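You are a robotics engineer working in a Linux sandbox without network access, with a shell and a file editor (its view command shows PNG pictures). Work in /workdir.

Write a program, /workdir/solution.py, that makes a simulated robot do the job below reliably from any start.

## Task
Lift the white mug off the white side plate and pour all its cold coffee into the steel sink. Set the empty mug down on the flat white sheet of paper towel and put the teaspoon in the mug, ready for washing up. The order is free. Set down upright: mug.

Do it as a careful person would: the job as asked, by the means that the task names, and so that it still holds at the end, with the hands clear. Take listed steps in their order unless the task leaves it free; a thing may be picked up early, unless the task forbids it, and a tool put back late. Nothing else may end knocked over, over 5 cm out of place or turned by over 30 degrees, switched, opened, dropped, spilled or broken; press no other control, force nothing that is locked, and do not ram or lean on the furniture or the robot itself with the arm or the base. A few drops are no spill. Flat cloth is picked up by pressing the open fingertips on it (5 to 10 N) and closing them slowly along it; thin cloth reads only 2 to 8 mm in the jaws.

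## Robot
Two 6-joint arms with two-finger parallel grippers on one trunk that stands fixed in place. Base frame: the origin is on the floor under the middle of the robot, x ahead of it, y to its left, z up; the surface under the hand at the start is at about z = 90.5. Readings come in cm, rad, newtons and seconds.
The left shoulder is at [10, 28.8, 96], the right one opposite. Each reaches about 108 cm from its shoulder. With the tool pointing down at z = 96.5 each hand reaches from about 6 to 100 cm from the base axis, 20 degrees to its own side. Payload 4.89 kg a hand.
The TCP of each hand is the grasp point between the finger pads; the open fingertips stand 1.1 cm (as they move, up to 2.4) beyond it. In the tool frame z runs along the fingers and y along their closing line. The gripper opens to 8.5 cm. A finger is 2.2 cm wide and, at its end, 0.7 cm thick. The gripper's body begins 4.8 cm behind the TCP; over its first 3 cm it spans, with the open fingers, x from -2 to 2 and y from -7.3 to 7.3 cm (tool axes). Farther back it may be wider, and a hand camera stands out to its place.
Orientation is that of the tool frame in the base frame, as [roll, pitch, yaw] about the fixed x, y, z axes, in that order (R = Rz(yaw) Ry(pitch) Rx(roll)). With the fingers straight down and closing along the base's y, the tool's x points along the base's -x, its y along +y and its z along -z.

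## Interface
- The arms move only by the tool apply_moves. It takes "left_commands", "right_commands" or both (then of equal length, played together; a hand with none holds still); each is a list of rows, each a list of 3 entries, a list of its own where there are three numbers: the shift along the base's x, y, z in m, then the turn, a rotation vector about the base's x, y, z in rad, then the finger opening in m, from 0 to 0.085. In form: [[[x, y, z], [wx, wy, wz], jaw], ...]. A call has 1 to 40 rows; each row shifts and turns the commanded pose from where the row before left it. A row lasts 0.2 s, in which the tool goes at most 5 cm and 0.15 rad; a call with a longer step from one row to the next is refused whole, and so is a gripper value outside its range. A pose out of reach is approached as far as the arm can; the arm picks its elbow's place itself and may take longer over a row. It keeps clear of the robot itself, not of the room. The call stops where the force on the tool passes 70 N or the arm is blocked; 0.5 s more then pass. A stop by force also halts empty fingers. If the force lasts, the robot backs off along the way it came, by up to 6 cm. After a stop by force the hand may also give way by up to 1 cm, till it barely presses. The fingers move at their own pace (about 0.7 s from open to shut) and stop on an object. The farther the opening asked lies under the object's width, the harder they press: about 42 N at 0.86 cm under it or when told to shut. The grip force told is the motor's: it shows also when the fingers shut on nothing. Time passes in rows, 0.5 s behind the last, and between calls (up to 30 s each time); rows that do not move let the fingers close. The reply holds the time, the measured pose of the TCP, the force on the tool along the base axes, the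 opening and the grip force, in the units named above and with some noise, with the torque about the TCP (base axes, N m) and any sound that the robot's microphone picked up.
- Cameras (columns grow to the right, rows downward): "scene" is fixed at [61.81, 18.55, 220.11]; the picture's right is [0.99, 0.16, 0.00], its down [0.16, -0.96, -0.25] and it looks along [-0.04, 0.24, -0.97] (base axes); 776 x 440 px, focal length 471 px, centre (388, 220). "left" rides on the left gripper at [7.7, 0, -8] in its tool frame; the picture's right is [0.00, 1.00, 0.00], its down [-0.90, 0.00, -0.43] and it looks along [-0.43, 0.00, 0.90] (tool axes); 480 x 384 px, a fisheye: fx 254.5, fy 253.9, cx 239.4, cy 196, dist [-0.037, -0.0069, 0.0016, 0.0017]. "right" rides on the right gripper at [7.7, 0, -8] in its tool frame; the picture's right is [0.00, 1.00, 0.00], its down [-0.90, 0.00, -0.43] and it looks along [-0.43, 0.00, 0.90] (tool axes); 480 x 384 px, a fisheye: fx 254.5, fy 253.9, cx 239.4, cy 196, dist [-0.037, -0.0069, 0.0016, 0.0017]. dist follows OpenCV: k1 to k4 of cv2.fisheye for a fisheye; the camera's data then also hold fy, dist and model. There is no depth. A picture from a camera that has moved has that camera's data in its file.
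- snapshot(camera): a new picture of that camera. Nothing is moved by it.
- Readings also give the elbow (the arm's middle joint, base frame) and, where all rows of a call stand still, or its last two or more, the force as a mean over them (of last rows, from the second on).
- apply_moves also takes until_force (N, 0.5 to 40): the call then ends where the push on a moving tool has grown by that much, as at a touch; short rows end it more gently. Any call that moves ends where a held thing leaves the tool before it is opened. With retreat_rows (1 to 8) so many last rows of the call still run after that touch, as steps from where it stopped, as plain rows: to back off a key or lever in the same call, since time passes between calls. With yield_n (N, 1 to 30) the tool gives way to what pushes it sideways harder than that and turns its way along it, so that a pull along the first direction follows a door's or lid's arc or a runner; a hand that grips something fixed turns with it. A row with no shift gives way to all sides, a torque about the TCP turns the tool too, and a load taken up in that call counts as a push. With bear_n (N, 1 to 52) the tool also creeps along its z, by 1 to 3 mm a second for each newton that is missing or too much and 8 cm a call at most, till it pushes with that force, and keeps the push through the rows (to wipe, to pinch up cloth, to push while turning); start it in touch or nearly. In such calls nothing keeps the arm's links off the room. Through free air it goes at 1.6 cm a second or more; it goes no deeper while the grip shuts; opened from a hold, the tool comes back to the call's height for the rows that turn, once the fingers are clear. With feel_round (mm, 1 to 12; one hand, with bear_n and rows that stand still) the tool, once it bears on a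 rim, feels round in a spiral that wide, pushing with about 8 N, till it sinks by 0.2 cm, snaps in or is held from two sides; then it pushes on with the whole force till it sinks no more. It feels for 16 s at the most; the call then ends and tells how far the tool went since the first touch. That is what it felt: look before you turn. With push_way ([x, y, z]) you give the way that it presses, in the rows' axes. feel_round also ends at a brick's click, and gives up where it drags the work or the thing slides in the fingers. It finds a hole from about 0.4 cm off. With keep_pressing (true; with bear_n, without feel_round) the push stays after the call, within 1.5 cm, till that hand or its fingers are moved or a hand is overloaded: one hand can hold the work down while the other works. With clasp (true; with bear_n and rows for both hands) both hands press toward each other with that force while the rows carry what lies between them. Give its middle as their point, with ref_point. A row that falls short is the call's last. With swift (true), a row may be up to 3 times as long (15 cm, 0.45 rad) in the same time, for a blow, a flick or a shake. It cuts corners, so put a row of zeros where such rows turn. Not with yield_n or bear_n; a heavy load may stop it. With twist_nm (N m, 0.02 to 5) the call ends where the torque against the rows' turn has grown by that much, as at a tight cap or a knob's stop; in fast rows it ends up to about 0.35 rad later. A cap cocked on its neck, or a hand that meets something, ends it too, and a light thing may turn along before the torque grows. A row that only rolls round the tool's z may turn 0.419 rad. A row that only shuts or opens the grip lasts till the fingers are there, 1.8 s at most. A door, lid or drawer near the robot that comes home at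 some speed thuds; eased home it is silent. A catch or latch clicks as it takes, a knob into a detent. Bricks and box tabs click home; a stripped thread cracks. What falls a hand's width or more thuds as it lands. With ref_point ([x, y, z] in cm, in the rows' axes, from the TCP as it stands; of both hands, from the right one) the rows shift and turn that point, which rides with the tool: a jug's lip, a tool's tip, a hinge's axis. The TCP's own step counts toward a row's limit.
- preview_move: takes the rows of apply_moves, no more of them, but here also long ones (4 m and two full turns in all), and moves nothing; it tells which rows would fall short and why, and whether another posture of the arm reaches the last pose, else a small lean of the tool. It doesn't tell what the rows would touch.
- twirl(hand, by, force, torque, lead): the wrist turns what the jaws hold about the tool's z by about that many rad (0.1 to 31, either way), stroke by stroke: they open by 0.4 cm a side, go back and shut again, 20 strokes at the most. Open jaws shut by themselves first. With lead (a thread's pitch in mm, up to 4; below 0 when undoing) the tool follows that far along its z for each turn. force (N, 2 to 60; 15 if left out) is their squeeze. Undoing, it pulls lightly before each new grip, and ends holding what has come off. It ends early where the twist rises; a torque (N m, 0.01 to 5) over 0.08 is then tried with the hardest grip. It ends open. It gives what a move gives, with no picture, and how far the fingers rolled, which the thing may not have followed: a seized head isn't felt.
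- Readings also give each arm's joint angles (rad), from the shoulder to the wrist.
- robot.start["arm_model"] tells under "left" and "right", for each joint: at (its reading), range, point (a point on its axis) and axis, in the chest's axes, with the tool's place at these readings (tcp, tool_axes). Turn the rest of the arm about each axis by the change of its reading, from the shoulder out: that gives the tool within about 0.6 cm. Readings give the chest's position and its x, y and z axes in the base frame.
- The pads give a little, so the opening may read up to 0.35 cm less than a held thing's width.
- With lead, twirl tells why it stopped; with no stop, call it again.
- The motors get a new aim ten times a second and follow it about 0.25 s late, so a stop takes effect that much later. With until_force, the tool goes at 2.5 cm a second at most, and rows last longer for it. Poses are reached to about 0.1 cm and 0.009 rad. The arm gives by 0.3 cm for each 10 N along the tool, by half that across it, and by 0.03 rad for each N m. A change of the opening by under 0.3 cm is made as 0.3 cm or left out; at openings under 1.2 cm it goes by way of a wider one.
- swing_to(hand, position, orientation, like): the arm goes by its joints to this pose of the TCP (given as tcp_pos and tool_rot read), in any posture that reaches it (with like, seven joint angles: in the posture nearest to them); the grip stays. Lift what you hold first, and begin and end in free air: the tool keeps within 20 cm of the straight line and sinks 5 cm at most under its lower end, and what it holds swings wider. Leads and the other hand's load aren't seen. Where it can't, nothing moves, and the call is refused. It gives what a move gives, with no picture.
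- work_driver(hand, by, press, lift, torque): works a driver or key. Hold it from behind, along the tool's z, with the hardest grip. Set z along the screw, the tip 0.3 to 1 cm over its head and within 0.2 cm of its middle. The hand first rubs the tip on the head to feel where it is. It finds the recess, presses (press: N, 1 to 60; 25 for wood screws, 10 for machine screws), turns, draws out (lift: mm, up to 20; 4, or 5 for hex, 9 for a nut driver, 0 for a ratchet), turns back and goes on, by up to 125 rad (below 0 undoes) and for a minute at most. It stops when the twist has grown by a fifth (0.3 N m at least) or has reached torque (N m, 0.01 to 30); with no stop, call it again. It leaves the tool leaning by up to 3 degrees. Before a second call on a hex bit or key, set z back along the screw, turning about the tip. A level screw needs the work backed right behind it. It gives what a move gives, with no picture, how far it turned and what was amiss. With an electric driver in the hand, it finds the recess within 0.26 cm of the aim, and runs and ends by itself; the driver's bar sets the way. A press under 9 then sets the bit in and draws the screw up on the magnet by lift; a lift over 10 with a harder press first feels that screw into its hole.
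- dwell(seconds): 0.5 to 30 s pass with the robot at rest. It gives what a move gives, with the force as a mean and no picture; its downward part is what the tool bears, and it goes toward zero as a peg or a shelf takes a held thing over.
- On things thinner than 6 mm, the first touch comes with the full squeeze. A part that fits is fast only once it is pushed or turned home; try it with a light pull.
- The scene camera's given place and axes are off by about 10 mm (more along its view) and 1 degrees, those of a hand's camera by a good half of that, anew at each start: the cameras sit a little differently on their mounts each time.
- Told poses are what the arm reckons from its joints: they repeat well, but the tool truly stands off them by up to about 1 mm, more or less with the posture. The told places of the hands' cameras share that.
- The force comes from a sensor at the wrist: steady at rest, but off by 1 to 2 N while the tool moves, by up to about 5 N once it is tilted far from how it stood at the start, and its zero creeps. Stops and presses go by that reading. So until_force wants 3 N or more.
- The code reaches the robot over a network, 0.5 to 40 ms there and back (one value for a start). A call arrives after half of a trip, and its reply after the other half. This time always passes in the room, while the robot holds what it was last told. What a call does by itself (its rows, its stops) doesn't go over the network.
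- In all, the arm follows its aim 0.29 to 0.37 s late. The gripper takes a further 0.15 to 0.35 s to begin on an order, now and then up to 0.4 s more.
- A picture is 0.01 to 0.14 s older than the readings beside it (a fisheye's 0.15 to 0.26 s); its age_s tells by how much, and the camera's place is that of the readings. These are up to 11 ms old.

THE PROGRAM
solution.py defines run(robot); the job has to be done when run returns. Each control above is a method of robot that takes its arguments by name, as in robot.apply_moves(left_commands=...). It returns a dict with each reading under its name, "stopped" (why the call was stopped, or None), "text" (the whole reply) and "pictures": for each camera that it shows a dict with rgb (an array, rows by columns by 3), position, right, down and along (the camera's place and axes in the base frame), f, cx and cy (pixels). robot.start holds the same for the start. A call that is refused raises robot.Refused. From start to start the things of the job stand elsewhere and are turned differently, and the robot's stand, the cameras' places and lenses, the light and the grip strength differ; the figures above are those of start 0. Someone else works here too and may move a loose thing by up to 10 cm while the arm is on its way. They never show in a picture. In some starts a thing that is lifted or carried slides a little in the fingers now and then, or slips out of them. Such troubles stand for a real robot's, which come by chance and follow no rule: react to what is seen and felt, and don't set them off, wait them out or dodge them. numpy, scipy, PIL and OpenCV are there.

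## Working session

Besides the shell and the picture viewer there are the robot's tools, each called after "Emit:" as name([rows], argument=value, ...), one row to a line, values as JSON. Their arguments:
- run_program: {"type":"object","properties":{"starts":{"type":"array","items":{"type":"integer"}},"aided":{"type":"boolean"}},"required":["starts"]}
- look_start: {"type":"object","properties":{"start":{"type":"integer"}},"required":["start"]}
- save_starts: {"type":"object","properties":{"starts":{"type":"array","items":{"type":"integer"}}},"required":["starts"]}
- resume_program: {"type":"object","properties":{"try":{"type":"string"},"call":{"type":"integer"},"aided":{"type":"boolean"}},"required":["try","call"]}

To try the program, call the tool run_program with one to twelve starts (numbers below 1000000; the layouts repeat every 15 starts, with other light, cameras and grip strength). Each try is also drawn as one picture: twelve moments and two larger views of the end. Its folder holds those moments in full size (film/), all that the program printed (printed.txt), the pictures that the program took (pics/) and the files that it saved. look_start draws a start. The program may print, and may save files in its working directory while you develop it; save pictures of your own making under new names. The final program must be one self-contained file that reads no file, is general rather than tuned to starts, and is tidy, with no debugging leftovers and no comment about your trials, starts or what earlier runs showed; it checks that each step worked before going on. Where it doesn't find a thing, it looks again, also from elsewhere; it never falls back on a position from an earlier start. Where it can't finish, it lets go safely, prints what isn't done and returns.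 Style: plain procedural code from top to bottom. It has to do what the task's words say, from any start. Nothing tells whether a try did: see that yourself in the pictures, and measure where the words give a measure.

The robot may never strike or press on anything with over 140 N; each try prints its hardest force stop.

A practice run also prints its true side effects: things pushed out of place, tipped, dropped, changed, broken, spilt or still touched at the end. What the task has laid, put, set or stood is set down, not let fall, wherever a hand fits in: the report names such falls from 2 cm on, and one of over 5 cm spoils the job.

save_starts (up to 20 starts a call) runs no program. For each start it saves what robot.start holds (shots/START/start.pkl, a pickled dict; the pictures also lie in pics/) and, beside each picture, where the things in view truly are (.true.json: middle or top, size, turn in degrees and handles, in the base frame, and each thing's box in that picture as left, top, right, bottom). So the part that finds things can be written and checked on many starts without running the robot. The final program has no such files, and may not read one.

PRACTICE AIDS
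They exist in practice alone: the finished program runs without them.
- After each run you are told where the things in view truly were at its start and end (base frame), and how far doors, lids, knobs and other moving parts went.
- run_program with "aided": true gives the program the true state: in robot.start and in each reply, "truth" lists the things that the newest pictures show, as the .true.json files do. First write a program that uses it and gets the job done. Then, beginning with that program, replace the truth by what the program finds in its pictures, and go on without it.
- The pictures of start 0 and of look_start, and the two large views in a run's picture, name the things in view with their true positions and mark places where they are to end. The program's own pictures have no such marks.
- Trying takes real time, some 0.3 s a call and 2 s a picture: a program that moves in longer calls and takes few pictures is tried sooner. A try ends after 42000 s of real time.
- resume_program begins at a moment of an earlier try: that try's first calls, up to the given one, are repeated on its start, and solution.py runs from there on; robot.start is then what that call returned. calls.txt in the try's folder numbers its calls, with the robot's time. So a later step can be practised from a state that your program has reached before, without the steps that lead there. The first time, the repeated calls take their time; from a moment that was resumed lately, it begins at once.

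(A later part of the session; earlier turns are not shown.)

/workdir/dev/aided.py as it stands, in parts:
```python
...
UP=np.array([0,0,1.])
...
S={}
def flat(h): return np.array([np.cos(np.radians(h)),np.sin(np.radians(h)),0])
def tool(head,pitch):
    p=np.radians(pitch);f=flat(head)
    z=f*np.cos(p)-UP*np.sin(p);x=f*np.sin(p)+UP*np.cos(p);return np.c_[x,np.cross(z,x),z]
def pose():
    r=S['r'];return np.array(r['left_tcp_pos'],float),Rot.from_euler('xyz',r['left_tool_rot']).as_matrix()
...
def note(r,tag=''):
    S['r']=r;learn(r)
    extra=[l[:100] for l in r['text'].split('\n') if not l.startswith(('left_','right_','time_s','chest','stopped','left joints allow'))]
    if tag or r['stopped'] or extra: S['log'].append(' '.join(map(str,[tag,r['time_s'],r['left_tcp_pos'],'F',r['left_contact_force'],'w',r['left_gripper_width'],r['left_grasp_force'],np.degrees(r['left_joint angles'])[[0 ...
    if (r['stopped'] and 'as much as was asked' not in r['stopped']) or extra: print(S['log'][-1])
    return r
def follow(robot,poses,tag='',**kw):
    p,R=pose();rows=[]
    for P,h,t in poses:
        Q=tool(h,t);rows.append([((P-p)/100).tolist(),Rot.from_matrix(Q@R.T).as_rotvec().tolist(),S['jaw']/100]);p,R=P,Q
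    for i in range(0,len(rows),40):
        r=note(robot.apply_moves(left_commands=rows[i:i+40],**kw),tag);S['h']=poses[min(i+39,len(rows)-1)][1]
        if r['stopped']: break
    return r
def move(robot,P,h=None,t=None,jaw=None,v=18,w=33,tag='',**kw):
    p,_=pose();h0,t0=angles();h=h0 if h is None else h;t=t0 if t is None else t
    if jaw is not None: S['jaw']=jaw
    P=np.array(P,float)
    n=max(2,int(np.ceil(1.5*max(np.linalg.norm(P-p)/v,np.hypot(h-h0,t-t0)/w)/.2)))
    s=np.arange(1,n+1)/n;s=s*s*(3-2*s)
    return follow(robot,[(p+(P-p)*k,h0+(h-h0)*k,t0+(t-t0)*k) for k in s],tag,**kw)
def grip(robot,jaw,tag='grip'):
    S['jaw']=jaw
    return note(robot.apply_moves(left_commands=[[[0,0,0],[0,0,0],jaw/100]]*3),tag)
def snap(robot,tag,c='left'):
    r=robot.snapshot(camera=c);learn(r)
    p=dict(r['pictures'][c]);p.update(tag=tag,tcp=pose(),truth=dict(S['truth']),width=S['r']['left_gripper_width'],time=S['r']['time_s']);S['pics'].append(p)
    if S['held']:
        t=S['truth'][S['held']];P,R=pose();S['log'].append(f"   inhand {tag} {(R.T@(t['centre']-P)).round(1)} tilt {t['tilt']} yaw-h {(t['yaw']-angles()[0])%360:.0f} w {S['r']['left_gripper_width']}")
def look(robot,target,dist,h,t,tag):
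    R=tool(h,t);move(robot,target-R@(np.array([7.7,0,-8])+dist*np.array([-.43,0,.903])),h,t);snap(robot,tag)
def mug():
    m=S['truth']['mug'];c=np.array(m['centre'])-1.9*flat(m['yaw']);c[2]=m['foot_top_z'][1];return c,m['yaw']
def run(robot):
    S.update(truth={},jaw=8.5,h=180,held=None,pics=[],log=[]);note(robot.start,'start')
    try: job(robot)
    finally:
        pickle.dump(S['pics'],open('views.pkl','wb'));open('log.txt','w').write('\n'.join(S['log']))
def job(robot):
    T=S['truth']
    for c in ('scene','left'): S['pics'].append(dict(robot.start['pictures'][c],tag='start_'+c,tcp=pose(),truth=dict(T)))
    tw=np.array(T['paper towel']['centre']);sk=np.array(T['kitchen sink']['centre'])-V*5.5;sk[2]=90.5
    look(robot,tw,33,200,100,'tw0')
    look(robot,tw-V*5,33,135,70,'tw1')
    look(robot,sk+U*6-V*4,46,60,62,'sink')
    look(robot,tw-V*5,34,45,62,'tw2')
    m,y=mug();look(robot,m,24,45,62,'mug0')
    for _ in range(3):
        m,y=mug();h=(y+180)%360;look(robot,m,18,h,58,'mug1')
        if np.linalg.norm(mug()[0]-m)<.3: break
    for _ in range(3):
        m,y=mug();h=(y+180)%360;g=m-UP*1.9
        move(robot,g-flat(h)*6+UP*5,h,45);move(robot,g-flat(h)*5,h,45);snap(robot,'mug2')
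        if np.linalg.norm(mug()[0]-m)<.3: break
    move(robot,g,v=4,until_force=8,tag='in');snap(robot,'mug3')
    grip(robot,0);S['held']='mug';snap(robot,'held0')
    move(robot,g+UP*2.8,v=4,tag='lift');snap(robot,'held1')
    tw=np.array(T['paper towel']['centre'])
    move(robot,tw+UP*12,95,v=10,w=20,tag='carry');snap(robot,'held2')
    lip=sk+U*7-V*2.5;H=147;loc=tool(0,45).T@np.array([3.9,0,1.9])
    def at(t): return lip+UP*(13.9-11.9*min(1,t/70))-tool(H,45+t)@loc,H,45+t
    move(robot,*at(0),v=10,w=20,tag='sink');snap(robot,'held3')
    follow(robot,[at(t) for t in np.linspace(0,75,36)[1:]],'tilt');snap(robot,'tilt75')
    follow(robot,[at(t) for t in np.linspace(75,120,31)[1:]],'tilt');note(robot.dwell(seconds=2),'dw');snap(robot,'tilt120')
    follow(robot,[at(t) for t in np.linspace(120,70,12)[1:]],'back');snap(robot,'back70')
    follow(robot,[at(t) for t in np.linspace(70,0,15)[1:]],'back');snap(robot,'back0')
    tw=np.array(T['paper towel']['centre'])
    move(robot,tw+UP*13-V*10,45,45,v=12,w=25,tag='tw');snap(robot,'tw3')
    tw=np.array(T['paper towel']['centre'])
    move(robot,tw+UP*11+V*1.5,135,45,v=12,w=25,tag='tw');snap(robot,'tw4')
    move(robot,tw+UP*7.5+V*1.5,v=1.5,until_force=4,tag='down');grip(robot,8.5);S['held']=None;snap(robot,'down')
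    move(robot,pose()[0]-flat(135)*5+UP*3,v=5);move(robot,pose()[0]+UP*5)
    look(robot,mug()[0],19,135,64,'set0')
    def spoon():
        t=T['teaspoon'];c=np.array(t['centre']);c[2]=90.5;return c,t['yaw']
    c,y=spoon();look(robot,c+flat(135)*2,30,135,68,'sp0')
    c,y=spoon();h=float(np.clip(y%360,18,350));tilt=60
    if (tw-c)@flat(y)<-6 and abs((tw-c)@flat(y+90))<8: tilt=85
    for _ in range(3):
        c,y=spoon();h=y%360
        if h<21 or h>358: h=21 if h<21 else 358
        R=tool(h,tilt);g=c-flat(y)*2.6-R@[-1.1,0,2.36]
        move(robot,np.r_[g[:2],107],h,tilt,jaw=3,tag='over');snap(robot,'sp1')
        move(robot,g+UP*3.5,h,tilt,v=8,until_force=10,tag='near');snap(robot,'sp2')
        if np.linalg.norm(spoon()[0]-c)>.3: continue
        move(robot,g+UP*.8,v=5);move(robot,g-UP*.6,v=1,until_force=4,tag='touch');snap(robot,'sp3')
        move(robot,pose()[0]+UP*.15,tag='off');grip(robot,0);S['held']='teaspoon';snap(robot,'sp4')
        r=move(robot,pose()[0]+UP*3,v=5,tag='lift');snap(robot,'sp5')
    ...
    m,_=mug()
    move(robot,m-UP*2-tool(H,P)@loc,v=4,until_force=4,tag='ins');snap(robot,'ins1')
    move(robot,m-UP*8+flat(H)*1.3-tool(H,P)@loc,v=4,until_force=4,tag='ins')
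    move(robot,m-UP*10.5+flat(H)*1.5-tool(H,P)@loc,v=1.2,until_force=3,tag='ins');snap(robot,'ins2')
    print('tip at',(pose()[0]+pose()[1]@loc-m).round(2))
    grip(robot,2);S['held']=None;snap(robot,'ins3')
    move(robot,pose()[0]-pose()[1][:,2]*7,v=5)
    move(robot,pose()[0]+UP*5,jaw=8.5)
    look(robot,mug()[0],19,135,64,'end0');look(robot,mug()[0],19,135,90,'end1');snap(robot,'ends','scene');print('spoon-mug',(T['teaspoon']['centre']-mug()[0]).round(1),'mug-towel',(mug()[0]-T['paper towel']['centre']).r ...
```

```bash
cd /workdir; for r in runs/007*; do echo $r; grep -E "inhand (held0|held2|held3|tilt120|back0|tw4|sp4|ins0 )|^(down|touch|off|lift)" $r/log.txt | cut -c1-75 | sed 's/   inhand//' | paste - - ; done; grep -h "out of reach" runs/007_start4/calls.txt | head -2
```

```text
runs/007_start2
 held0 [-3.7  0.1  1.1] tilt 0 yaw-h 179 w 7.73	lift 29.7 [83.48, 24.02, 102.45] F [1.1, -0.7, -3.9] w 7.73 28.9 [14, 37, 7
 held2 [-3.6 -0.   1. ] tilt 0 yaw-h 179 w 7.73	 held3 [-3.6 -0.   1. ] tilt 0 yaw-h 179 w 7.73
 tilt120 [-3.5 -0.1  1.3] tilt 120 yaw-h 1 w 7.73	 back0 [-3.6  0.   1.1] tilt 1 yaw-h 180 w 7.73
 tw4 [-3.6 -0.1  1.1] tilt 0 yaw-h 179 w 7.73	down 80.0 [68.21, 43.55, 99.2] F [-1.0, 0.6, -0.8] w 7.73 28.9 [-2, 40, 60,
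touch 103.9 [49.62, 41.57, 93.08] F [1.5, -0.5, 1.6] w 3.03 0.1 [-16, -7, 1	off 104.9 [49.63, 41.59, 93.25] F [0.6, -1.0, 0.5] w 3.03 0.1 [-16, -7, 145
 sp4 [1.4 0.1 3.2] tilt 0 yaw-h 360 w 0.78	lift 108.4 [49.63, 41.6, 96.24] F [1.4, -0.3, 0.2] w 0.78 29.0 [-16, -12, 1
 ins0 [ 1.4 -0.1  3.2] tilt 70 yaw-h 359 w 0.78	
runs/007_start4
 held0 [-3.7 -0.   1. ] tilt 0 yaw-h 180 w 7.73	lift 30.4 [90.59, 17.04, 102.52] F [-0.7, 1.8, -6.3] w 7.73 43.4 [18, 50, 5
 held2 [-3.7  0.   1. ] tilt 1 yaw-h 180 w 7.73	 held3 [-3.7  0.   1. ] tilt 0 yaw-h 180 w 7.73
 tilt120 [-3.8 -0.   1. ] tilt 120 yaw-h 0 w 7.73	 back0 [-3.7  0.   1. ] tilt 0 yaw-h 180 w 7.73
 tw4 [-3.7  0.   1. ] tilt 0 yaw-h 180 w 7.73	down 80.8 [75.25, 36.46, 99.12] F [0.6, 0.3, -2.9] w 7.73 43.2 [3, 56, 31, 
touch 100.6 [53.28, 30.76, 93.1] F [1.0, -0.3, 1.0] w 3.0 0.0 [3, 20, 96, 8	off 101.7 [53.29, 30.72, 93.21] F [0.7, -0.2, 0.3] w 3.0 0.1 [3, 20, 96, 88
 sp4 [1.5 0.1 3.2] tilt 0 yaw-h 0 w 0.77	lift 105.0 [53.24, 30.75, 96.25] F [0.5, -0.4, -0.6] w 0.77 43.9 [3, 19, 93
 ins0 [ 1.5 -0.   3.1] tilt 70 yaw-h 0 w 0.77	
runs/007_start8
 held0 [-3.7  0.   1. ] tilt 0 yaw-h 180 w 7.71	lift 31.3 [87.04, 20.55, 102.54] F [-1.9, -1.3, -4.6] w 7.71 39.6 [16, 43, 
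 held2 [-3.8  0.   0.9] tilt 0 yaw-h 180 w 7.71	 held3 [-3.8  0.   1. ] tilt 0 yaw-h 180 w 7.71
 tilt120 [-3.8  0.   1. ] tilt 120 yaw-h 360 w 7.71	 back0 [-3.7 -0.   1. ] tilt 0 yaw-h 180 w 7.71
 tw4 [-3.7 -0.   1. ] tilt 0 yaw-h 180 w 7.71	down 82.1 [71.68, 39.96, 99.14] F [-0.2, 1.4, 1.0] w 7.71 39.2 [1, 46, 49, 
touch 109.5 [53.8, 44.98, 93.09] F [-0.3, -0.4, -0.9] w 3.04 0.2 [-36, 0, 1	off 110.7 [53.8, 45.0, 93.21] F [-0.3, -0.8, -1.9] w 3.04 0.1 [-36, 0, 128,
 sp4 [1.4 0.  3.2] tilt 0 yaw-h 0 w 0.75	lift 114.1 [53.79, 44.99, 96.26] F [-0.8, -0.7, -2.4] w 0.75 40.3 [-36, -3,
 ins0 [1.5 0.  3.1] tilt 70 yaw-h 0 w 0.75	
runs/007_start9
 held0 [-3.7  0.   1. ] tilt 0 yaw-h 180 w 7.71	lift 30.8 [90.56, 17.08, 102.49] F [1.4, 0.3, -5.2] w 7.71 33.4 [18, 50, 51
 held2 [-3.9  0.   1.2] tilt 1 yaw-h 180 w 7.71	 held3 [-4.1 -0.   1.7] tilt 2 yaw-h 180 w 7.75
 tilt120 [-4.2 -0.1  1.7] tilt 118 yaw-h 360 w 7.75	 back0 [-4.2 -0.   1.7] tilt 2 yaw-h 180 w 7.75
 tw4 [-4.2 -0.   1.7] tilt 2 yaw-h 180 w 7.75	down 81.4 [75.29, 36.47, 99.92] F [-0.1, -0.4, -5.7] w 7.75 34.0 [3, 56, 30
touch 109.6 [62.66, 24.51, 93.13] F [0.8, 0.3, 2.1] w 3.0 0.1 [-3, 12, 123,	off 110.8 [62.65, 24.53, 93.22] F [0.2, 0.2, 1.1] w 3.0 0.1 [-3, 12, 123, 1
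 sp4 [1.4 0.  3.2] tilt 0 yaw-h 360 w 0.76	lift 114.5 [62.63, 24.52, 96.27] F [0.2, 0.3, 0.8] w 0.76 33.8 [-3, 9, 121,
 ins0 [ 1.2 -0.   3.2] tilt 72 yaw-h 360 w 0.72	
```

```bash
cd /workdir; python3 - <<'E'
s=open('dev/aided.py').read()
s=s.replace("""def snap(robot,tag,c='left'):
""","""def snap(robot,tag,c='left'):
    note(robot.apply_moves(left_commands=[[[0,0,0],[0,0,0],S['jaw']/100]]))
""")
s=s.replace("look(robot,sk+U*6-V*4,46,60,62,'sink')","look(robot,sk+U*6-V*4,44,90,64,'sink')")
s=s.replace("""    m,y=mug();look(robot,m,24,45,62,'mug0')
""","""    def spoon():
        t=T['teaspoon'];c=np.array(t['centre']);c[2]=90.5;return c,t['yaw']
    c,y=spoon();look(robot,c+flat(135)*2,28,135,68,'sp0');c,y=spoon()
    if (tw-c)@flat(y)<-6 and abs((tw-c)@flat(y+90))<8:
        h=y%360;g=c-flat(y)*1+UP*2.36
        move(robot,g+UP*12,h,90,jaw=3);snap(robot,'rl1');move(robot,g+UP*3.5,v=8);snap(robot,'rl2')
        move(robot,g+UP*.8,v=5);move(robot,g-UP*.6,v=1,until_force=4,tag='touch');z=pose()[0][2]
        move(robot,pose()[0]+UP*.15,tag='off');grip(robot,0);S['held']='teaspoon';snap(robot,'rl3')
        move(robot,pose()[0]+UP*3,v=5,tag='lift');snap(robot,'rl4')
        t=tw-V*16-U*4;t[2]=z+3;move(robot,t,330 if h>200 else 135,90);snap(robot,'rl5')
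        move(robot,t-UP*2.2,v=4);move(robot,t-UP*3.5,v=1,until_force=3,tag='lay');grip(robot,3);S['held']=None
        move(robot,t+UP*10,v=8,jaw=3);grip(robot,8.5);snap(robot,'rl6')
    m,y=mug();look(robot,m,24,45,62,'mug0')
""")
s=s.replace("g=m-UP*1.9\n","g=m-UP*2.7-tool(h,45)[:,2]*.25\n").replace("g-flat(h)*6+UP*5","g-flat(h)*6+UP*6")
s=s.replace("np.array([3.9,0,1.9])","np.array([4.08,0,2.52])").replace("tw+UP*12,95","tw+UP*11.4,95").replace("tw+UP*13-V*10,45,45","tw+UP*12-V*11,60,45")
s=s.replace("tw+UP*11+V*1.5,135,45","tw+UP*10.5+V*1.5,110,45").replace("tw+UP*7.5+V*1.5","tw+UP*7+V*1.5").replace("pose()[0]-flat(135)*5+UP*3","pose()[0]-flat(110)*5+UP*2")
s=s.replace("19,135,64","19,110,64").replace("19,135,90","19,110,90")
s=s.replace("""    def spoon():
        t=T['teaspoon'];c=np.array(t['centre']);c[2]=90.5;return c,t['yaw']
    c,y=spoon();look(robot,c+flat(135)*2,30,135,68,'sp0')""","""    c,y=spoon();look(robot,c+flat(135)*2,28,135,68,'sp0b')""")
s=s.replace("    if (tw-c)@flat(y)<-6 and abs((tw-c)@flat(y+90))<8: tilt=85\n","")
s=s.replace("""        if r['stopped']: break
    return r""","""        if r['stopped'] and 'left the tool' in r['stopped']:
            note(robot.dwell(seconds=1));snap(robot,'lost');snap(robot,'losts','scene');print('LOST',tag,S['truth'][S['held']]);raise KeyError
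        if r['stopped']: break
    return r""").replace("    finally:\n","    except KeyError: pass\n    finally:\n")
open('dev/aided.py','w').write(s);open('solution.py','w').write(s)
E
```

```text
(no output)
```

Emit:
run_program(starts=[1,3,5,6,7,10,11,12,13,14], aided=true)

```text
start 1: the program ran to its end; ended at 91 s after 56 calls; force stops 0; side effects: mug tipped; spilled 3 ml or g; side plate was pushed out of place; drying sheet was pushed out of place; mug was dropped, not set down; mug doesn't lie flat; picture: runs/008_start1/film.png
truly, at the start (base frame, cm): mug middle [85.7, 19.2, 96.4], turned -135.0 degrees; kitchen sink middle [45.3, 82.1, 70.8], turned -45.0 degrees; paper towel middle [70.7, 38.9, 90.5], its own corners [[68.8, 52.2, 90.5], [57.4, 37.0, 90.5], [72.6, 25.6, 90.5], [84.0, 40.8, 90.5]], 100% lying open; teaspoon middle [63.4, 27.9, 91.2], turned -34.0 degrees; copier copy key middle [41.0, -48.1, 110.2], slid to -0.0 (shut 0.0, open 0.2); copier scan key middle [37.8, -51.3, 110.2], slid to -0.0 (shut 0.0, open 0.2); copier clean key middle [40.2, -47.3, 107.0], slid to -0.0 (shut 0.0, open 0.2); copier stop key middle [37.0, -50.5, 107.0], slid to -0.0 (shut 0.0, open 0.2); copier lid middle [61.5, -56.5, 116.4], turned to -0.0 degrees (shut 0.0, open 43.0); copier ink door middle [30.9, -57.6, 100.9], turned to 0.0 degrees (shut 0.0, open 105.0); copier middle [57.2, -58.6, 101.9], turned -135.0 degrees; ink cartridge middle [35.7, -62.6, 100.3], turned -135.0 degrees; copier paper drawer middle [53.5, -54.9, 93.3], slid to 0.0 (shut 0.0, open 28.0); paper stack middle [56.6, -58.0, 92.9], turned -135.0 degrees
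truly, at the end (base frame, cm): mug middle [43.4, 65.8, 76.5], turned 19.0 degrees; kitchen sink middle [45.3, 82.1, 70.8], turned -45.0 degrees; paper towel middle [52.6, 60.8, 74.0], its own corners [[59.1, 66.3, 73.5], [47.7, 54.0, 73.5], [43.1, 58.4, 73.5], [57.1, 69.8, 75.2]], 41% lying open; teaspoon middle [63.4, 27.9, 91.2], turned -34.0 degrees; copier copy key middle [41.0, -48.1, 110.2], slid to -0.0 (shut 0.0, open 0.2); copier scan key middle [37.8, -51.3, 110.2], slid to -0.0 (shut 0.0, open 0.2); copier clean key middle [40.2, -47.3, 107.0], slid to -0.0 (shut 0.0, open 0.2); copier stop key middle [37.0, -50.5, 107.0], slid to -0.0 (shut 0.0, open 0.2); copier lid middle [61.5, -56.5, 116.4], turned to -0.0 degrees (shut 0.0, open 43.0); side plate middle [62.2, 52.3, 91.5], turned -92.0 degrees; copier ink door middle [30.9, -57.6, 100.9], turned to 0.0 degrees (shut 0.0, open 105.0); dish soap middle [75.2, 84.4, 100.5], turned -45.0 degrees; copier middle [57.2, -58.6, 101.9], turned -135.0 degrees; tumbler middle [79.2, 63.6, 96.3], turned -135.0 degrees; ink cartridge middle [35.7, -62.6, 100.3], turned -135.0 degrees; kitchen sink faucet lever middle [53.8, 102.6, 110.3], turned to -0.0 degrees (shut 0.0, open 28.0)
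truly, parts that move: copier copy key slides from 0 (shut) to 2 (open) mm: -0 at the start, -0 to -0 on the way, -0 at the end; copier scan key slides from 0 (shut) to 2 (open) mm: -0 at the start, -0 to -0 on the way, -0 at the end; copier clean key slides from 0 (shut) to 2 (open) mm: -0 at the start, -0 to -0 on the way, -0 at the end; copier stop key slides from 0 (shut) to 2 (open) mm: -0 at the start, -0 to -0 on the way, -0 at the end; copier lid turns from 0 (shut) to 43 (open) degrees: -0 at the start, -0 to -0 on the way, -0 at the end; copier ink door turns from 0 (shut) to 105 (open) degrees: 0 at the start, 0 to 0 on the way, 0 at the end; copier paper drawer slides from 0 (shut) to 280 (open) mm: 0 at the start, 0 to 0 on the way, 0 at the end; kitchen sink faucet lever turns from 0 (shut) to 28 (open) degrees: -0 at the start, -0 to -0 on the way, -0 at the end
   MOVED paper towel [70.7, 38.9, 90.5] None -> [62.7, 46.2, 90.6] None
   MOVED side plate [87.0, 20.5, 91.5] -135.0 -> [74.1, 37.8, 91.5] -98.0
   MOVED paper towel [62.7, 46.2, 90.6] None -> [52.6, 60.8, 74.5] None
   MOVED side plate [74.1, 37.8, 91.5] -98.0 -> [62.2, 52.3, 91.5] -92.0
back 86.4 [47.96, 69.24, 101.98] F [-0.9, 0.5, -0.3] w 6.68 0.1 [-31, 16, 95, 87, 129, -55] stopped in row 14 (left hand): the held thing left the tool; the comma heard: thud
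LOST back {'name': 'mug', 'centre': [43.4, 65.8, 76.5], 'size': [11.7, 7.8, 10.5], 'yaw': 19.0, 'tilt': 89, 'foot_top_z': [70.1, 82.9], 'handles': [[47.9, 66.6, 74.0]]}

start 3: the program ran to its end; ended at 201 s after 139 calls; force stops 0; side effects: none; picture: runs/008_start3/film.png
truly, at the start (base frame, cm): mug middle [85.7, 19.2, 96.4], turned -135.0 degrees; kitchen sink middle [45.3, 82.1, 70.8], turned -45.0 degrees; paper towel middle [70.7, 38.9, 90.5], its own corners [[68.8, 52.2, 90.5], [57.4, 37.0, 90.5], [72.6, 25.6, 90.5], [84.0, 40.8, 90.5]], 100% lying open; teaspoon middle [56.4, 42.7, 91.2], turned 155.0 degrees
truly, at the end (base frame, cm): mug middle [72.4, 38.3, 95.8], turned -70.0 degrees; kitchen sink middle [45.3, 82.1, 70.8], turned -45.0 degrees; paper towel middle [70.7, 38.9, 90.5], its own corners [[68.8, 52.2, 90.5], [57.4, 37.0, 90.5], [72.6, 25.6, 90.5], [84.0, 40.8, 90.5]], 100% lying open; teaspoon middle [73.3, 40.0, 97.5], turned 178.0 degrees; paper towel roll middle [92.1, 59.6, 105.7], turned -135.0 degrees; tumbler middle [79.2, 63.7, 96.3], turned -135.0 degrees; paper towel stand middle [92.1, 59.6, 108.8], turned -135.0 degrees; mug middle [98.9, 39.7, 95.8], turned -45.0 degrees; side plate middle [87.0, 20.5, 91.5], turned -135.0 degrees; sweetener box middle [108.9, 31.1, 94.0], turned -105.0 degrees
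truly, parts that move: kitchen sink faucet lever turns from 0 (shut) to 28 (open) degrees: -0 at the start, -0 to -0 on the way, -0 at the end; dispenser spigot lever turns from 0 (shut) to 50 (open) degrees: 0 at the start, 0 to 0 on the way, 0 at the end
tip at [-1.48  0.02 -9.94]
spoon-mug [ 1.5 -0.1 -3.6] mug-towel [ 1.1  1.2 10.6]

start 5: the program ran to its end; ended at 171 s after 114 calls; force stops 0; side effects: none; picture: runs/008_start5/film.png
truly, at the start (base frame, cm): mug middle [82.1, 22.7, 96.4], turned -135.0 degrees; kitchen sink middle [41.8, 85.6, 70.8], turned -45.0 degrees; paper towel middle [67.2, 42.4, 90.5], its own corners [[65.3, 55.7, 90.5], [53.9, 40.6, 90.5], [69.0, 29.1, 90.5], [80.5, 44.3, 90.5]], 100% lying open; teaspoon middle [52.7, 41.2, 91.2], turned 62.0 degrees; copier copy key middle [37.5, -44.6, 110.2], slid to -0.0 (shut 0.0, open 0.2); copier scan key middle [34.3, -47.7, 110.2], slid to -0.0 (shut 0.0, open 0.2); copier lid middle [58.0, -52.9, 116.4], turned to -0.0 degrees (shut 0.0, open 43.0); copier clean key middle [36.7, -43.7, 107.0], slid to -0.0 (shut 0.0, open 0.2); copier stop key middle [33.5, -46.9, 107.0], slid to -0.0 (shut 0.0, open 0.2); copier middle [53.6, -55.0, 101.9], turned -135.0 degrees; copier ink door middle [27.3, -54.1, 100.9], turned to 0.0 degrees (shut 0.0, open 105.0); ink cartridge middle [32.2, -59.0, 100.3], turned -135.0 degrees; copier paper drawer middle [50.0, -51.4, 93.3], slid to 0.0 (shut 0.0, open 28.0); paper stack middle [53.0, -54.4, 92.9], turned -135.0 degrees
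truly, at the end (base frame, cm): mug middle [68.4, 43.3, 95.8], turned -69.0 degrees; kitchen sink middle [41.8, 85.6, 70.8], turned -45.0 degrees; paper towel middle [67.1, 42.5, 90.5], its own corners [[65.1, 55.8, 90.5], [53.9, 40.5, 90.5], [69.2, 29.2, 90.5], [80.4, 44.5, 90.5]], 100% lying open; teaspoon middle [69.2, 45.2, 97.5], turned -180.0 degrees; copier copy key middle [37.5, -44.6, 110.2], slid to -0.0 (shut 0.0, open 0.2); copier scan key middle [34.3, -47.7, 110.2], slid to -0.0 (shut 0.0, open 0.2); copier lid middle [58.0, -52.9, 116.4], turned to -0.0 degrees (shut 0.0, open 43.0); copier clean key middle [36.7, -43.7, 107.0], slid to -0.0 (shut 0.0, open 0.2); copier stop key middle [33.5, -46.9, 107.0], slid to -0.0 (shut 0.0, open 0.2); tumbler middle [75.6, 67.2, 96.3], turned -135.0 degrees; paper towel roll middle [88.5, 63.1, 105.7], turned -135.0 degrees; paper towel stand middle [88.5, 63.1, 108.8], turned -135.0 degrees; copier middle [53.6, -55.0, 101.9], turned -135.0 degrees; mug middle [95.4, 43.2, 95.8], turned -45.0 degrees; copier ink door middle [27.3, -54.1, 100.9], turned to 0.0 degrees (shut 0.0, open 105.0); ink cartridge middle [32.2, -59.0, 100.3], turned -135.0 degrees
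truly, parts that move: copier copy key slides from 0 (shut) to 2 (open) mm: -0 at the start, -0 to -0 on the way, -0 at the end; copier scan key slides from 0 (shut) to 2 (open) mm: -0 at the start, -0 to -0 on the way, -0 at the end; copier lid turns from 0 (shut) to 43 (open) degrees: -0 at the start, -0 to -0 on the way, -0 at the end; copier clean key slides from 0 (shut) to 2 (open) mm: -0 at the start, -0 to -0 on the way, -0 at the end; copier stop key slides from 0 (shut) to 2 (open) mm: -0 at the start, -0 to -0 on the way, -0 at the end; copier ink door turns from 0 (shut) to 105 (open) degrees: 0 at the start, 0 to 0 on the way, 0 at the end; copier paper drawer slides from 0 (shut) to 280 (open) mm: 0 at the start, 0 to 0 on the way, 0 at the end; kitchen sink faucet lever turns from 0 (shut) to 28 (open) degrees: -0 at the start, -0 to -0 on the way, -0 at the end
tip at [-1.44 -0.02 -9.93]
spoon-mug [ 1.5  0.1 -3.6] mug-towel [ 0.6  2.6 10.6]

start 6: the program ran to its end; ended at 169 s after 114 calls; force stops 0; side effects: none; picture: runs/008_start6/film.png
truly, at the start (base frame, cm): mug middle [85.7, 19.2, 96.4], turned -135.0 degrees; kitchen sink middle [45.3, 82.1, 70.8], turned -45.0 degrees; paper towel middle [70.7, 38.9, 90.5], its own corners [[68.8, 52.2, 90.5], [57.4, 37.0, 90.5], [72.6, 25.6, 90.5], [84.0, 40.8, 90.5]], 100% lying open; teaspoon middle [49.8, 41.0, 91.2], turned 136.0 degrees; copier copy key middle [41.0, -48.1, 110.2], slid to -0.0 (shut 0.0, open 0.2); copier scan key middle [37.9, -51.3, 110.2], slid to -0.0 (shut 0.0, open 0.2); copier clean key middle [40.2, -47.3, 107.0], slid to -0.0 (shut 0.0, open 0.2); copier stop key middle [37.0, -50.5, 107.0], slid to -0.0 (shut 0.0, open 0.2); copier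 lid middle [61.5, -56.4, 116.4], turned to -0.0 degrees (shut 0.0, open 43.0); copier ink door middle [30.9, -57.6, 100.9], turned to 0.0 degrees (shut 0.0, open 105.0); copier middle [57.2, -58.6, 101.9], turned -135.0 degrees; ink cartridge middle [35.7, -62.6, 100.3], turned -135.0 degrees; copier paper drawer middle [53.5, -54.9, 93.3], slid to 0.0 (shut 0.0, open 28.0); paper stack middle [56.6, -58.0, 92.9], turned -135.0 degrees
truly, at the end (base frame, cm): mug middle [72.4, 38.3, 95.8], turned -70.0 degrees; kitchen sink middle [45.3, 82.1, 70.8], turned -45.0 degrees; paper towel middle [70.7, 38.9, 90.5], its own corners [[68.8, 52.2, 90.5], [57.4, 37.1, 90.5], [72.6, 25.6, 90.5], [84.0, 40.8, 90.5]], 100% lying open; teaspoon middle [73.3, 40.1, 97.5], turned 180.0 degrees; copier copy key middle [41.0, -48.1, 110.2], slid to -0.0 (shut 0.0, open 0.2); copier scan key middle [37.9, -51.3, 110.2], slid to -0.0 (shut 0.0, open 0.2); copier clean key middle [40.2, -47.3, 107.0], slid to -0.0 (shut 0.0, open 0.2); copier stop key middle [37.0, -50.5, 107.0], slid to -0.0 (shut 0.0, open 0.2); copier lid middle [61.5, -56.4, 116.4], turned to -0.0 degrees (shut 0.0, open 43.0); paper towel roll middle [92.1, 59.6, 105.7], turned -135.0 degrees; tumbler middle [79.2, 63.7, 96.3], turned -135.0 degrees; paper towel stand middle [92.1, 59.6, 108.8], turned -135.0 degrees; copier ink door middle [30.9, -57.6, 100.9], turned to 0.0 degrees (shut 0.0, open 105.0); copier middle [57.2, -58.6, 101.9], turned -135.0 degrees; mug middle [98.9, 39.7, 95.8], turned -45.0 degrees; ink cartridge middle [35.7, -62.6, 100.3], turned -135.0 degrees
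truly, parts that move: copier copy key slides from 0 (shut) to 2 (open) mm: -0 at the start, -0 to -0 on the way, -0 at the end; copier scan key slides from 0 (shut) to 2 (open) mm: -0 at the start, -0 to -0 on the way, -0 at the end; copier clean key slides from 0 (shut) to 2 (open) mm: -0 at the start, -0 to -0 on the way, -0 at the end; copier stop key slides from 0 (shut) to 2 (open) mm: -0 at the start, -0 to -0 on the way, -0 at the end; copier lid turns from 0 (shut) to 43 (open) degrees: -0 at the start, -0 to -0 on the way, -0 at the end; copier ink door turns from 0 (shut) to 105 (open) degrees: 0 at the start, 0 to 0 on the way, 0 at the end; copier paper drawer slides from 0 (shut) to 280 (open) mm: 0 at the start, 0 to 0 on the way, 0 at the end; kitchen sink faucet lever turns from 0 (shut) to 28 (open) degrees: -0 at the start, -0 to -0 on the way, -0 at the end
tip at [-1.47 -0.08 -9.88]
spoon-mug [ 1.5  0.  -3.6] mug-towel [ 1.1  1.2 10.6]

start 7: the program ran to its end; ended at 167 s after 114 calls; force stops 0; side effects: none; picture: runs/008_start7/film.png
truly, at the start (base frame, cm): mug middle [85.7, 19.2, 96.4], turned -135.0 degrees; kitchen sink middle [45.3, 82.1, 70.8], turned -45.0 degrees; paper towel middle [70.7, 38.9, 90.5], its own corners [[68.8, 52.2, 90.5], [57.4, 37.0, 90.5], [72.6, 25.6, 90.5], [84.0, 40.8, 90.5]], 100% lying open; teaspoon middle [67.2, 17.8, 91.2], turned 153.0 degrees
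truly, at the end (base frame, cm): mug middle [72.3, 38.4, 95.8], turned -70.0 degrees; kitchen sink middle [45.3, 82.1, 70.8], turned -45.0 degrees; paper towel middle [70.7, 38.9, 90.5], its own corners [[68.8, 52.2, 90.5], [57.4, 37.0, 90.5], [72.6, 25.6, 90.5], [84.0, 40.8, 90.5]], 100% lying open; teaspoon middle [73.2, 40.2, 97.5], turned 179.0 degrees; paper towel roll middle [92.1, 59.6, 105.7], turned -135.0 degrees; tumbler middle [79.2, 63.7, 96.3], turned -135.0 degrees; paper towel stand middle [92.1, 59.6, 108.8], turned -135.0 degrees; mug middle [98.9, 39.7, 95.8], turned -45.0 degrees; side plate middle [87.0, 20.5, 91.5], turned -135.0 degrees; sweetener box middle [108.9, 31.1, 94.0], turned -105.0 degrees
truly, parts that move: kitchen sink faucet lever turns from 0 (shut) to 28 (open) degrees: -0 at the start, -0 to -0 on the way, -0 at the end; dispenser spigot lever turns from 0 (shut) to 50 (open) degrees: 0 at the start, 0 to 0 on the way, 0 at the end
tip at [-1.41  0.01 -9.75]
spoon-mug [ 1.5  0.  -3.5] mug-towel [ 1.   1.3 10.5]

start 10: the program ran to its end; ended at 234 s after 147 calls; force stops 0; side effects: none; picture: runs/008_start10/film.png
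truly, at the start (base frame, cm): mug middle [85.7, 19.2, 96.4], turned -135.0 degrees; kitchen sink middle [45.3, 82.1, 70.8], turned -45.0 degrees; paper towel middle [70.7, 38.9, 90.5], its own corners [[68.8, 52.2, 90.5], [57.4, 37.0, 90.5], [72.6, 25.6, 90.5], [84.0, 40.8, 90.5]], 100% lying open; teaspoon middle [67.5, 26.3, 91.2], turned -78.0 degrees
truly, at the end (base frame, cm): mug middle [72.4, 38.4, 95.8], turned -70.0 degrees; kitchen sink middle [45.3, 82.1, 70.8], turned -45.0 degrees; paper towel middle [70.8, 38.9, 90.5], its own corners [[68.8, 52.2, 90.5], [57.5, 37.0, 90.5], [72.7, 25.6, 90.5], [84.0, 40.9, 90.5]], 100% lying open; teaspoon middle [73.2, 40.1, 97.5], turned 173.0 degrees; paper towel roll middle [92.1, 59.6, 105.7], turned -135.0 degrees; tumbler middle [79.2, 63.7, 96.3], turned -135.0 degrees; paper towel stand middle [92.1, 59.6, 108.8], turned -135.0 degrees; mug middle [98.9, 39.7, 95.8], turned -45.0 degrees; side plate middle [87.0, 20.5, 91.5], turned -135.0 degrees; sweetener box middle [108.9, 31.1, 94.0], turned -105.0 degrees
truly, parts that move: kitchen sink faucet lever turns from 0 (shut) to 28 (open) degrees: -0 at the start, -0 to -0 on the way, -0 at the end; dispenser spigot lever turns from 0 (shut) to 50 (open) degrees: 0 at the start, 0 to 0 on the way, 0 at the end; pod coffee maker lid turns from 0 (shut) to 80 (open) degrees: -0 at the start, -0 to -0 on the way, -0 at the end
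   MOVED teaspoon [57.2, 29.9, 91.2] -32.0 -> [49.9, 36.4, 91.2] -34.0
tip at [-1.55 -0.08 -9.87]
spoon-mug [ 1.4 -0.1 -3.5] mug-towel [ 1.   1.3 10.5]

start 11: the program ran to its end; ended at 174 s after 114 calls; force stops 0; side effects: none; picture: runs/008_start11/film.png
truly, at the start (base frame, cm): mug middle [85.7, 19.2, 96.4], turned -135.0 degrees; kitchen sink middle [45.3, 82.1, 70.8], turned -45.0 degrees; paper towel middle [70.7, 38.9, 90.5], its own corners [[68.8, 52.2, 90.5], [57.4, 37.0, 90.5], [72.6, 25.6, 90.5], [84.0, 40.8, 90.5]], 100% lying open; teaspoon middle [55.5, 28.2, 91.2], turned 167.0 degrees; copier copy key middle [41.0, -48.1, 110.2], slid to -0.0 (shut 0.0, open 0.2); copier scan key middle [37.9, -51.3, 110.2], slid to -0.0 (shut 0.0, open 0.2); copier clean key middle [40.2, -47.3, 107.0], slid to -0.0 (shut 0.0, open 0.2); copier stop key middle [37.0, -50.5, 107.0], slid to -0.0 (shut 0.0, open 0.2); copier lid middle [61.5, -56.4, 116.4], turned to -0.0 degrees (shut 0.0, open 43.0); copier ink door middle [30.9, -57.6, 100.9], turned to 0.0 degrees (shut 0.0, open 105.0); copier middle [57.2, -58.6, 101.9], turned -135.0 degrees; ink cartridge middle [35.7, -62.6, 100.3], turned -135.0 degrees; copier paper drawer middle [53.5, -54.9, 93.3], slid to 0.0 (shut 0.0, open 28.0); paper stack middle [56.6, -58.0, 92.9], turned -135.0 degrees
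truly, at the end (base frame, cm): mug middle [72.3, 38.3, 95.8], turned -70.0 degrees; kitchen sink middle [45.3, 82.1, 70.8], turned -45.0 degrees; paper towel middle [70.7, 38.9, 90.5], its own corners [[68.8, 52.2, 90.5], [57.4, 37.0, 90.5], [72.6, 25.6, 90.5], [84.0, 40.8, 90.5]], 100% lying open; teaspoon middle [73.2, 40.0, 97.5], turned 178.0 degrees; copier copy key middle [41.0, -48.1, 110.2], slid to -0.0 (shut 0.0, open 0.2); copier scan key middle [37.9, -51.3, 110.2], slid to -0.0 (shut 0.0, open 0.2); copier clean key middle [40.2, -47.3, 107.0], slid to -0.0 (shut 0.0, open 0.2); copier stop key middle [37.0, -50.5, 107.0], slid to -0.0 (shut 0.0, open 0.2); copier lid middle [61.5, -56.4, 116.4], turned to -0.0 degrees (shut 0.0, open 43.0); copier ink door middle [30.9, -57.6, 100.9], turned to 0.0 degrees (shut 0.0, open 105.0); paper towel roll middle [92.1, 59.6, 105.7], turned -135.0 degrees; copier middle [57.2, -58.6, 101.9], turned -135.0 degrees; tumbler middle [79.2, 63.7, 96.3], turned -135.0 degrees; paper towel stand middle [92.1, 59.6, 108.8], turned -135.0 degrees; ink cartridge middle [35.7, -62.6, 100.3], turned -135.0 degrees; mug middle [98.9, 39.7, 95.8], turned -45.0 degrees
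truly, parts that move: copier copy key slides from 0 (shut) to 2 (open) mm: -0 at the start, -0 to -0 on the way, -0 at the end; copier scan key slides from 0 (shut) to 2 (open) mm: -0 at the start, -0 to -0 on the way, -0 at the end; copier clean key slides from 0 (shut) to 2 (open) mm: -0 at the start, -0 to -0 on the way, -0 at the end; copier stop key slides from 0 (shut) to 2 (open) mm: -0 at the start, -0 to -0 on the way, -0 at the end; copier lid turns from 0 (shut) to 43 (open) degrees: -0 at the start, -0 to -0 on the way, -0 at the end; copier ink door turns from 0 (shut) to 105 (open) degrees: 0 at the start, 0 to 0 on the way, 0 at the end; copier paper drawer slides from 0 (shut) to 280 (open) mm: 0 at the start, 0 to 0 on the way, 0 at the end; kitchen sink faucet lever turns from 0 (shut) to 28 (open) degrees: -0 at the start, -0 to -0 on the way, -0 at the end
tip at [-1.45 -0.01 -9.78]
spoon-mug [ 1.5 -0.1 -3.6] mug-towel [ 1.   1.2 10.6]

start 12: the program ran to its end; ended at 170 s after 114 calls; force stops 0; side effects: none; picture: runs/008_start12/film.png
truly, at the start (base frame, cm): mug middle [85.7, 19.2, 96.4], turned -135.0 degrees; kitchen sink middle [45.3, 82.1, 70.8], turned -45.0 degrees; paper towel middle [70.7, 38.9, 90.5], its own corners [[68.8, 52.2, 90.5], [57.4, 37.0, 90.5], [72.6, 25.6, 90.5], [84.0, 40.8, 90.5]], 100% lying open; teaspoon middle [55.9, 38.9, 91.2], turned 40.0 degrees; copier copy key middle [41.0, -48.1, 110.2], slid to -0.0 (shut 0.0, open 0.2); copier scan key middle [37.8, -51.3, 110.2], slid to -0.0 (shut 0.0, open 0.2); copier clean key middle [40.2, -47.3, 107.0], slid to -0.0 (shut 0.0, open 0.2); copier stop key middle [37.0, -50.5, 107.0], slid to -0.0 (shut 0.0, open 0.2); copier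 lid middle [61.5, -56.5, 116.4], turned to -0.0 degrees (shut 0.0, open 43.0); copier ink door middle [30.9, -57.6, 100.9], turned to 0.0 degrees (shut 0.0, open 105.0); copier middle [57.2, -58.6, 101.9], turned -135.0 degrees; ink cartridge middle [35.7, -62.6, 100.3], turned -135.0 degrees; copier paper drawer middle [53.5, -54.9, 93.3], slid to 0.0 (shut 0.0, open 28.0)
truly, at the end (base frame, cm): mug middle [72.4, 38.4, 95.8], turned -70.0 degrees; kitchen sink middle [45.3, 82.1, 70.8], turned -45.0 degrees; paper towel middle [70.7, 38.9, 90.5], its own corners [[68.8, 52.2, 90.5], [57.4, 37.0, 90.5], [72.6, 25.6, 90.5], [84.0, 40.8, 90.5]], 100% lying open; teaspoon middle [73.2, 40.2, 97.5], turned 180.0 degrees; copier copy key middle [41.0, -48.1, 110.2], slid to -0.0 (shut 0.0, open 0.2); copier scan key middle [37.8, -51.3, 110.2], slid to -0.0 (shut 0.0, open 0.2); copier clean key middle [40.2, -47.3, 107.0], slid to -0.0 (shut 0.0, open 0.2); copier stop key middle [37.0, -50.5, 107.0], slid to -0.0 (shut 0.0, open 0.2); copier lid middle [61.5, -56.5, 116.4], turned to -0.0 degrees (shut 0.0, open 43.0); paper towel roll middle [92.1, 59.5, 105.7], turned -135.0 degrees; tumbler middle [79.2, 63.6, 96.3], turned -135.0 degrees; paper towel stand middle [92.1, 59.5, 108.8], turned -135.0 degrees; mug middle [98.9, 39.7, 95.8], turned -45.0 degrees; side plate middle [87.0, 20.5, 91.5], turned -135.0 degrees; copier ink door middle [30.9, -57.6, 100.9], turned to 0.0 degrees (shut 0.0, open 105.0); copier middle [57.2, -58.6, 101.9], turned -135.0 degrees
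truly, parts that move: copier copy key slides from 0 (shut) to 2 (open) mm: -0 at the start, -0 to -0 on the way, -0 at the end; copier scan key slides from 0 (shut) to 2 (open) mm: -0 at the start, -0 to -0 on the way, -0 at the end; copier clean key slides from 0 (shut) to 2 (open) mm: -0 at the start, -0 to -0 on the way, -0 at the end; copier stop key slides from 0 (shut) to 2 (open) mm: -0 at the start, -0 to -0 on the way, -0 at the end; copier lid turns from 0 (shut) to 43 (open) degrees: -0 at the start, -0 to -0 on the way, -0 at the end; copier ink door turns from 0 (shut) to 105 (open) degrees: 0 at the start, 0 to 0 on the way, 0 at the end; copier paper drawer slides from 0 (shut) to 280 (open) mm: 0 at the start, 0 to 0 on the way, 0 at the end; kitchen sink faucet lever turns from 0 (shut) to 28 (open) degrees: -0 at the start, -0 to -0 on the way, -0 at the end
tip at [-1.48  0.02 -9.94]
spoon-mug [ 1.4  0.  -3.5] mug-towel [ 1.1  1.3 10.5]

start 13: the program ran to its end; ended at 177 s after 115 calls; force stops 0; side effects: none; picture: runs/008_start13/film.png
truly, at the start (base frame, cm): mug middle [85.7, 19.2, 96.4], turned -135.0 degrees; kitchen sink middle [45.3, 82.1, 70.8], turned -45.0 degrees; paper towel middle [70.7, 38.9, 90.5], its own corners [[68.8, 52.2, 90.5], [57.4, 37.0, 90.5], [72.6, 25.6, 90.5], [84.0, 40.8, 90.5]], 100% lying open; teaspoon middle [50.3, 34.9, 91.2], turned -38.0 degrees
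truly, at the end (base frame, cm): mug middle [72.4, 38.3, 95.8], turned -71.0 degrees; kitchen sink middle [45.3, 82.1, 70.8], turned -45.0 degrees; paper towel middle [70.7, 38.9, 90.5], its own corners [[68.8, 52.2, 90.5], [57.4, 37.0, 90.5], [72.6, 25.6, 90.5], [84.0, 40.8, 90.5]], 100% lying open; teaspoon middle [73.2, 40.1, 97.5], turned -180.0 degrees; paper towel roll middle [92.1, 59.6, 105.7], turned -135.0 degrees; tumbler middle [79.2, 63.7, 96.3], turned -135.0 degrees; paper towel stand middle [92.1, 59.6, 108.8], turned -135.0 degrees; mug middle [98.9, 39.7, 95.8], turned -45.0 degrees; side plate middle [87.0, 20.5, 91.5], turned -135.0 degrees; sweetener box middle [108.9, 31.1, 94.0], turned -105.0 degrees
truly, parts that move: kitchen sink faucet lever turns from 0 (shut) to 28 (open) degrees: -0 at the start, -0 to -0 on the way, -0 at the end; dispenser spigot lever turns from 0 (shut) to 50 (open) degrees: 0 at the start, 0 to 0 on the way, 0 at the end
tip at [-1.5  -0.03 -9.93]
spoon-mug [ 1.4  0.  -3.6] mug-towel [ 1.1  1.2 10.6]

start 14: the program ran to its end; ended at 184 s after 116 calls; force stops 0; side effects: none; picture: runs/008_start14/film.png
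truly, at the start (base frame, cm): mug middle [89.2, 15.7, 96.4], turned -135.0 degrees; kitchen sink middle [48.9, 78.6, 70.8], turned -45.0 degrees; paper towel middle [74.2, 35.4, 90.5], its own corners [[72.4, 48.7, 90.5], [60.9, 33.5, 90.5], [76.1, 22.1, 90.5], [87.5, 37.2, 90.5]], 100% lying open; teaspoon middle [61.7, 25.6, 91.2], turned -6.0 degrees; copier copy key middle [44.6, -51.6, 110.2], slid to -0.0 (shut 0.0, open 0.2); copier scan key middle [41.4, -54.8, 110.2], slid to -0.0 (shut 0.0, open 0.2); copier clean key middle [43.7, -50.8, 107.0], slid to -0.0 (shut 0.0, open 0.2); copier stop key middle [40.6, -54.0, 107.0], slid to -0.0 (shut 0.0, open 0.2); copier lid middle [65.0, -60.0, 116.4], turned to -0.0 degrees (shut 0.0, open 43.0); copier ink door middle [34.4, -61.1, 100.9], turned to 0.0 degrees (shut 0.0, open 105.0); ink cartridge middle [39.2, -66.1, 100.3], turned -135.0 degrees; copier middle [60.7, -62.1, 101.9], turned -135.0 degrees; copier paper drawer middle [57.1, -58.5, 93.3], slid to 0.0 (shut 0.0, open 28.0); paper stack middle [60.1, -61.5, 92.9], turned -135.0 degrees
truly, at the end (base frame, cm): mug middle [75.8, 34.9, 95.8], turned -71.0 degrees; kitchen sink middle [48.9, 78.6, 70.8], turned -45.0 degrees; paper towel middle [74.2, 35.4, 90.5], its own corners [[72.4, 48.7, 90.5], [60.9, 33.5, 90.5], [76.1, 22.1, 90.5], [87.6, 37.2, 90.5]], 100% lying open; teaspoon middle [76.7, 36.7, 97.5], turned 180.0 degrees; copier copy key middle [44.6, -51.6, 110.2], slid to -0.0 (shut 0.0, open 0.2); copier scan key middle [41.4, -54.8, 110.2], slid to -0.0 (shut 0.0, open 0.2); copier clean key middle [43.7, -50.8, 107.0], slid to -0.0 (shut 0.0, open 0.2); copier stop key middle [40.6, -54.0, 107.0], slid to -0.0 (shut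 0.0, open 0.2); copier lid middle [65.0, -60.0, 116.4], turned to -0.0 degrees (shut 0.0, open 43.0); paper towel roll middle [95.6, 56.0, 105.7], turned -135.0 degrees; tumbler middle [82.7, 60.1, 96.3], turned -135.0 degrees; paper towel stand middle [95.6, 56.0, 108.8], turned -135.0 degrees; mug middle [102.4, 36.2, 95.8], turned -45.0 degrees; copier ink door middle [34.4, -61.1, 100.9], turned to 0.0 degrees (shut 0.0, open 105.0); side plate middle [90.5, 17.0, 91.5], turned -135.0 degrees; ink cartridge middle [39.2, -66.1, 100.3], turned -135.0 degrees
truly, parts that move: copier copy key slides from 0 (shut) to 2 (open) mm: -0 at the start, -0 to -0 on the way, -0 at the end; copier scan key slides from 0 (shut) to 2 (open) mm: -0 at the start, -0 to -0 on the way, -0 at the end; copier clean key slides from 0 (shut) to 2 (open) mm: -0 at the start, -0 to -0 on the way, -0 at the end; copier stop key slides from 0 (shut) to 2 (open) mm: -0 at the start, -0 to -0 on the way, -0 at the end; copier lid turns from 0 (shut) to 43 (open) degrees: -0 at the start, -0 to -0 on the way, -0 at the end; copier ink door turns from 0 (shut) to 105 (open) degrees: 0 at the start, 0 to 0 on the way, 0 at the end; copier paper drawer slides from 0 (shut) to 280 (open) mm: 0 at the start, 0 to 0 on the way, 0 at the end; kitchen sink faucet lever turns from 0 (shut) to 28 (open) degrees: -0 at the start, -0 to -0 on the way, -0 at the end
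near 126.4 [58.94, 26.12, 106.77] F [-0.1, -0.1, 3.0] w 3.0 0.0 [1, -5, 118, 143, 87, 175]  left hand out of reach, approached as far as the arm can: row 2 (row 2: joint 6 at its end (1 is at 
tip at [-1.51 -0.02 -9.98]
spoon-mug [ 1.5  0.  -3.5] mug-towel [ 1.   1.3 10.5]
```

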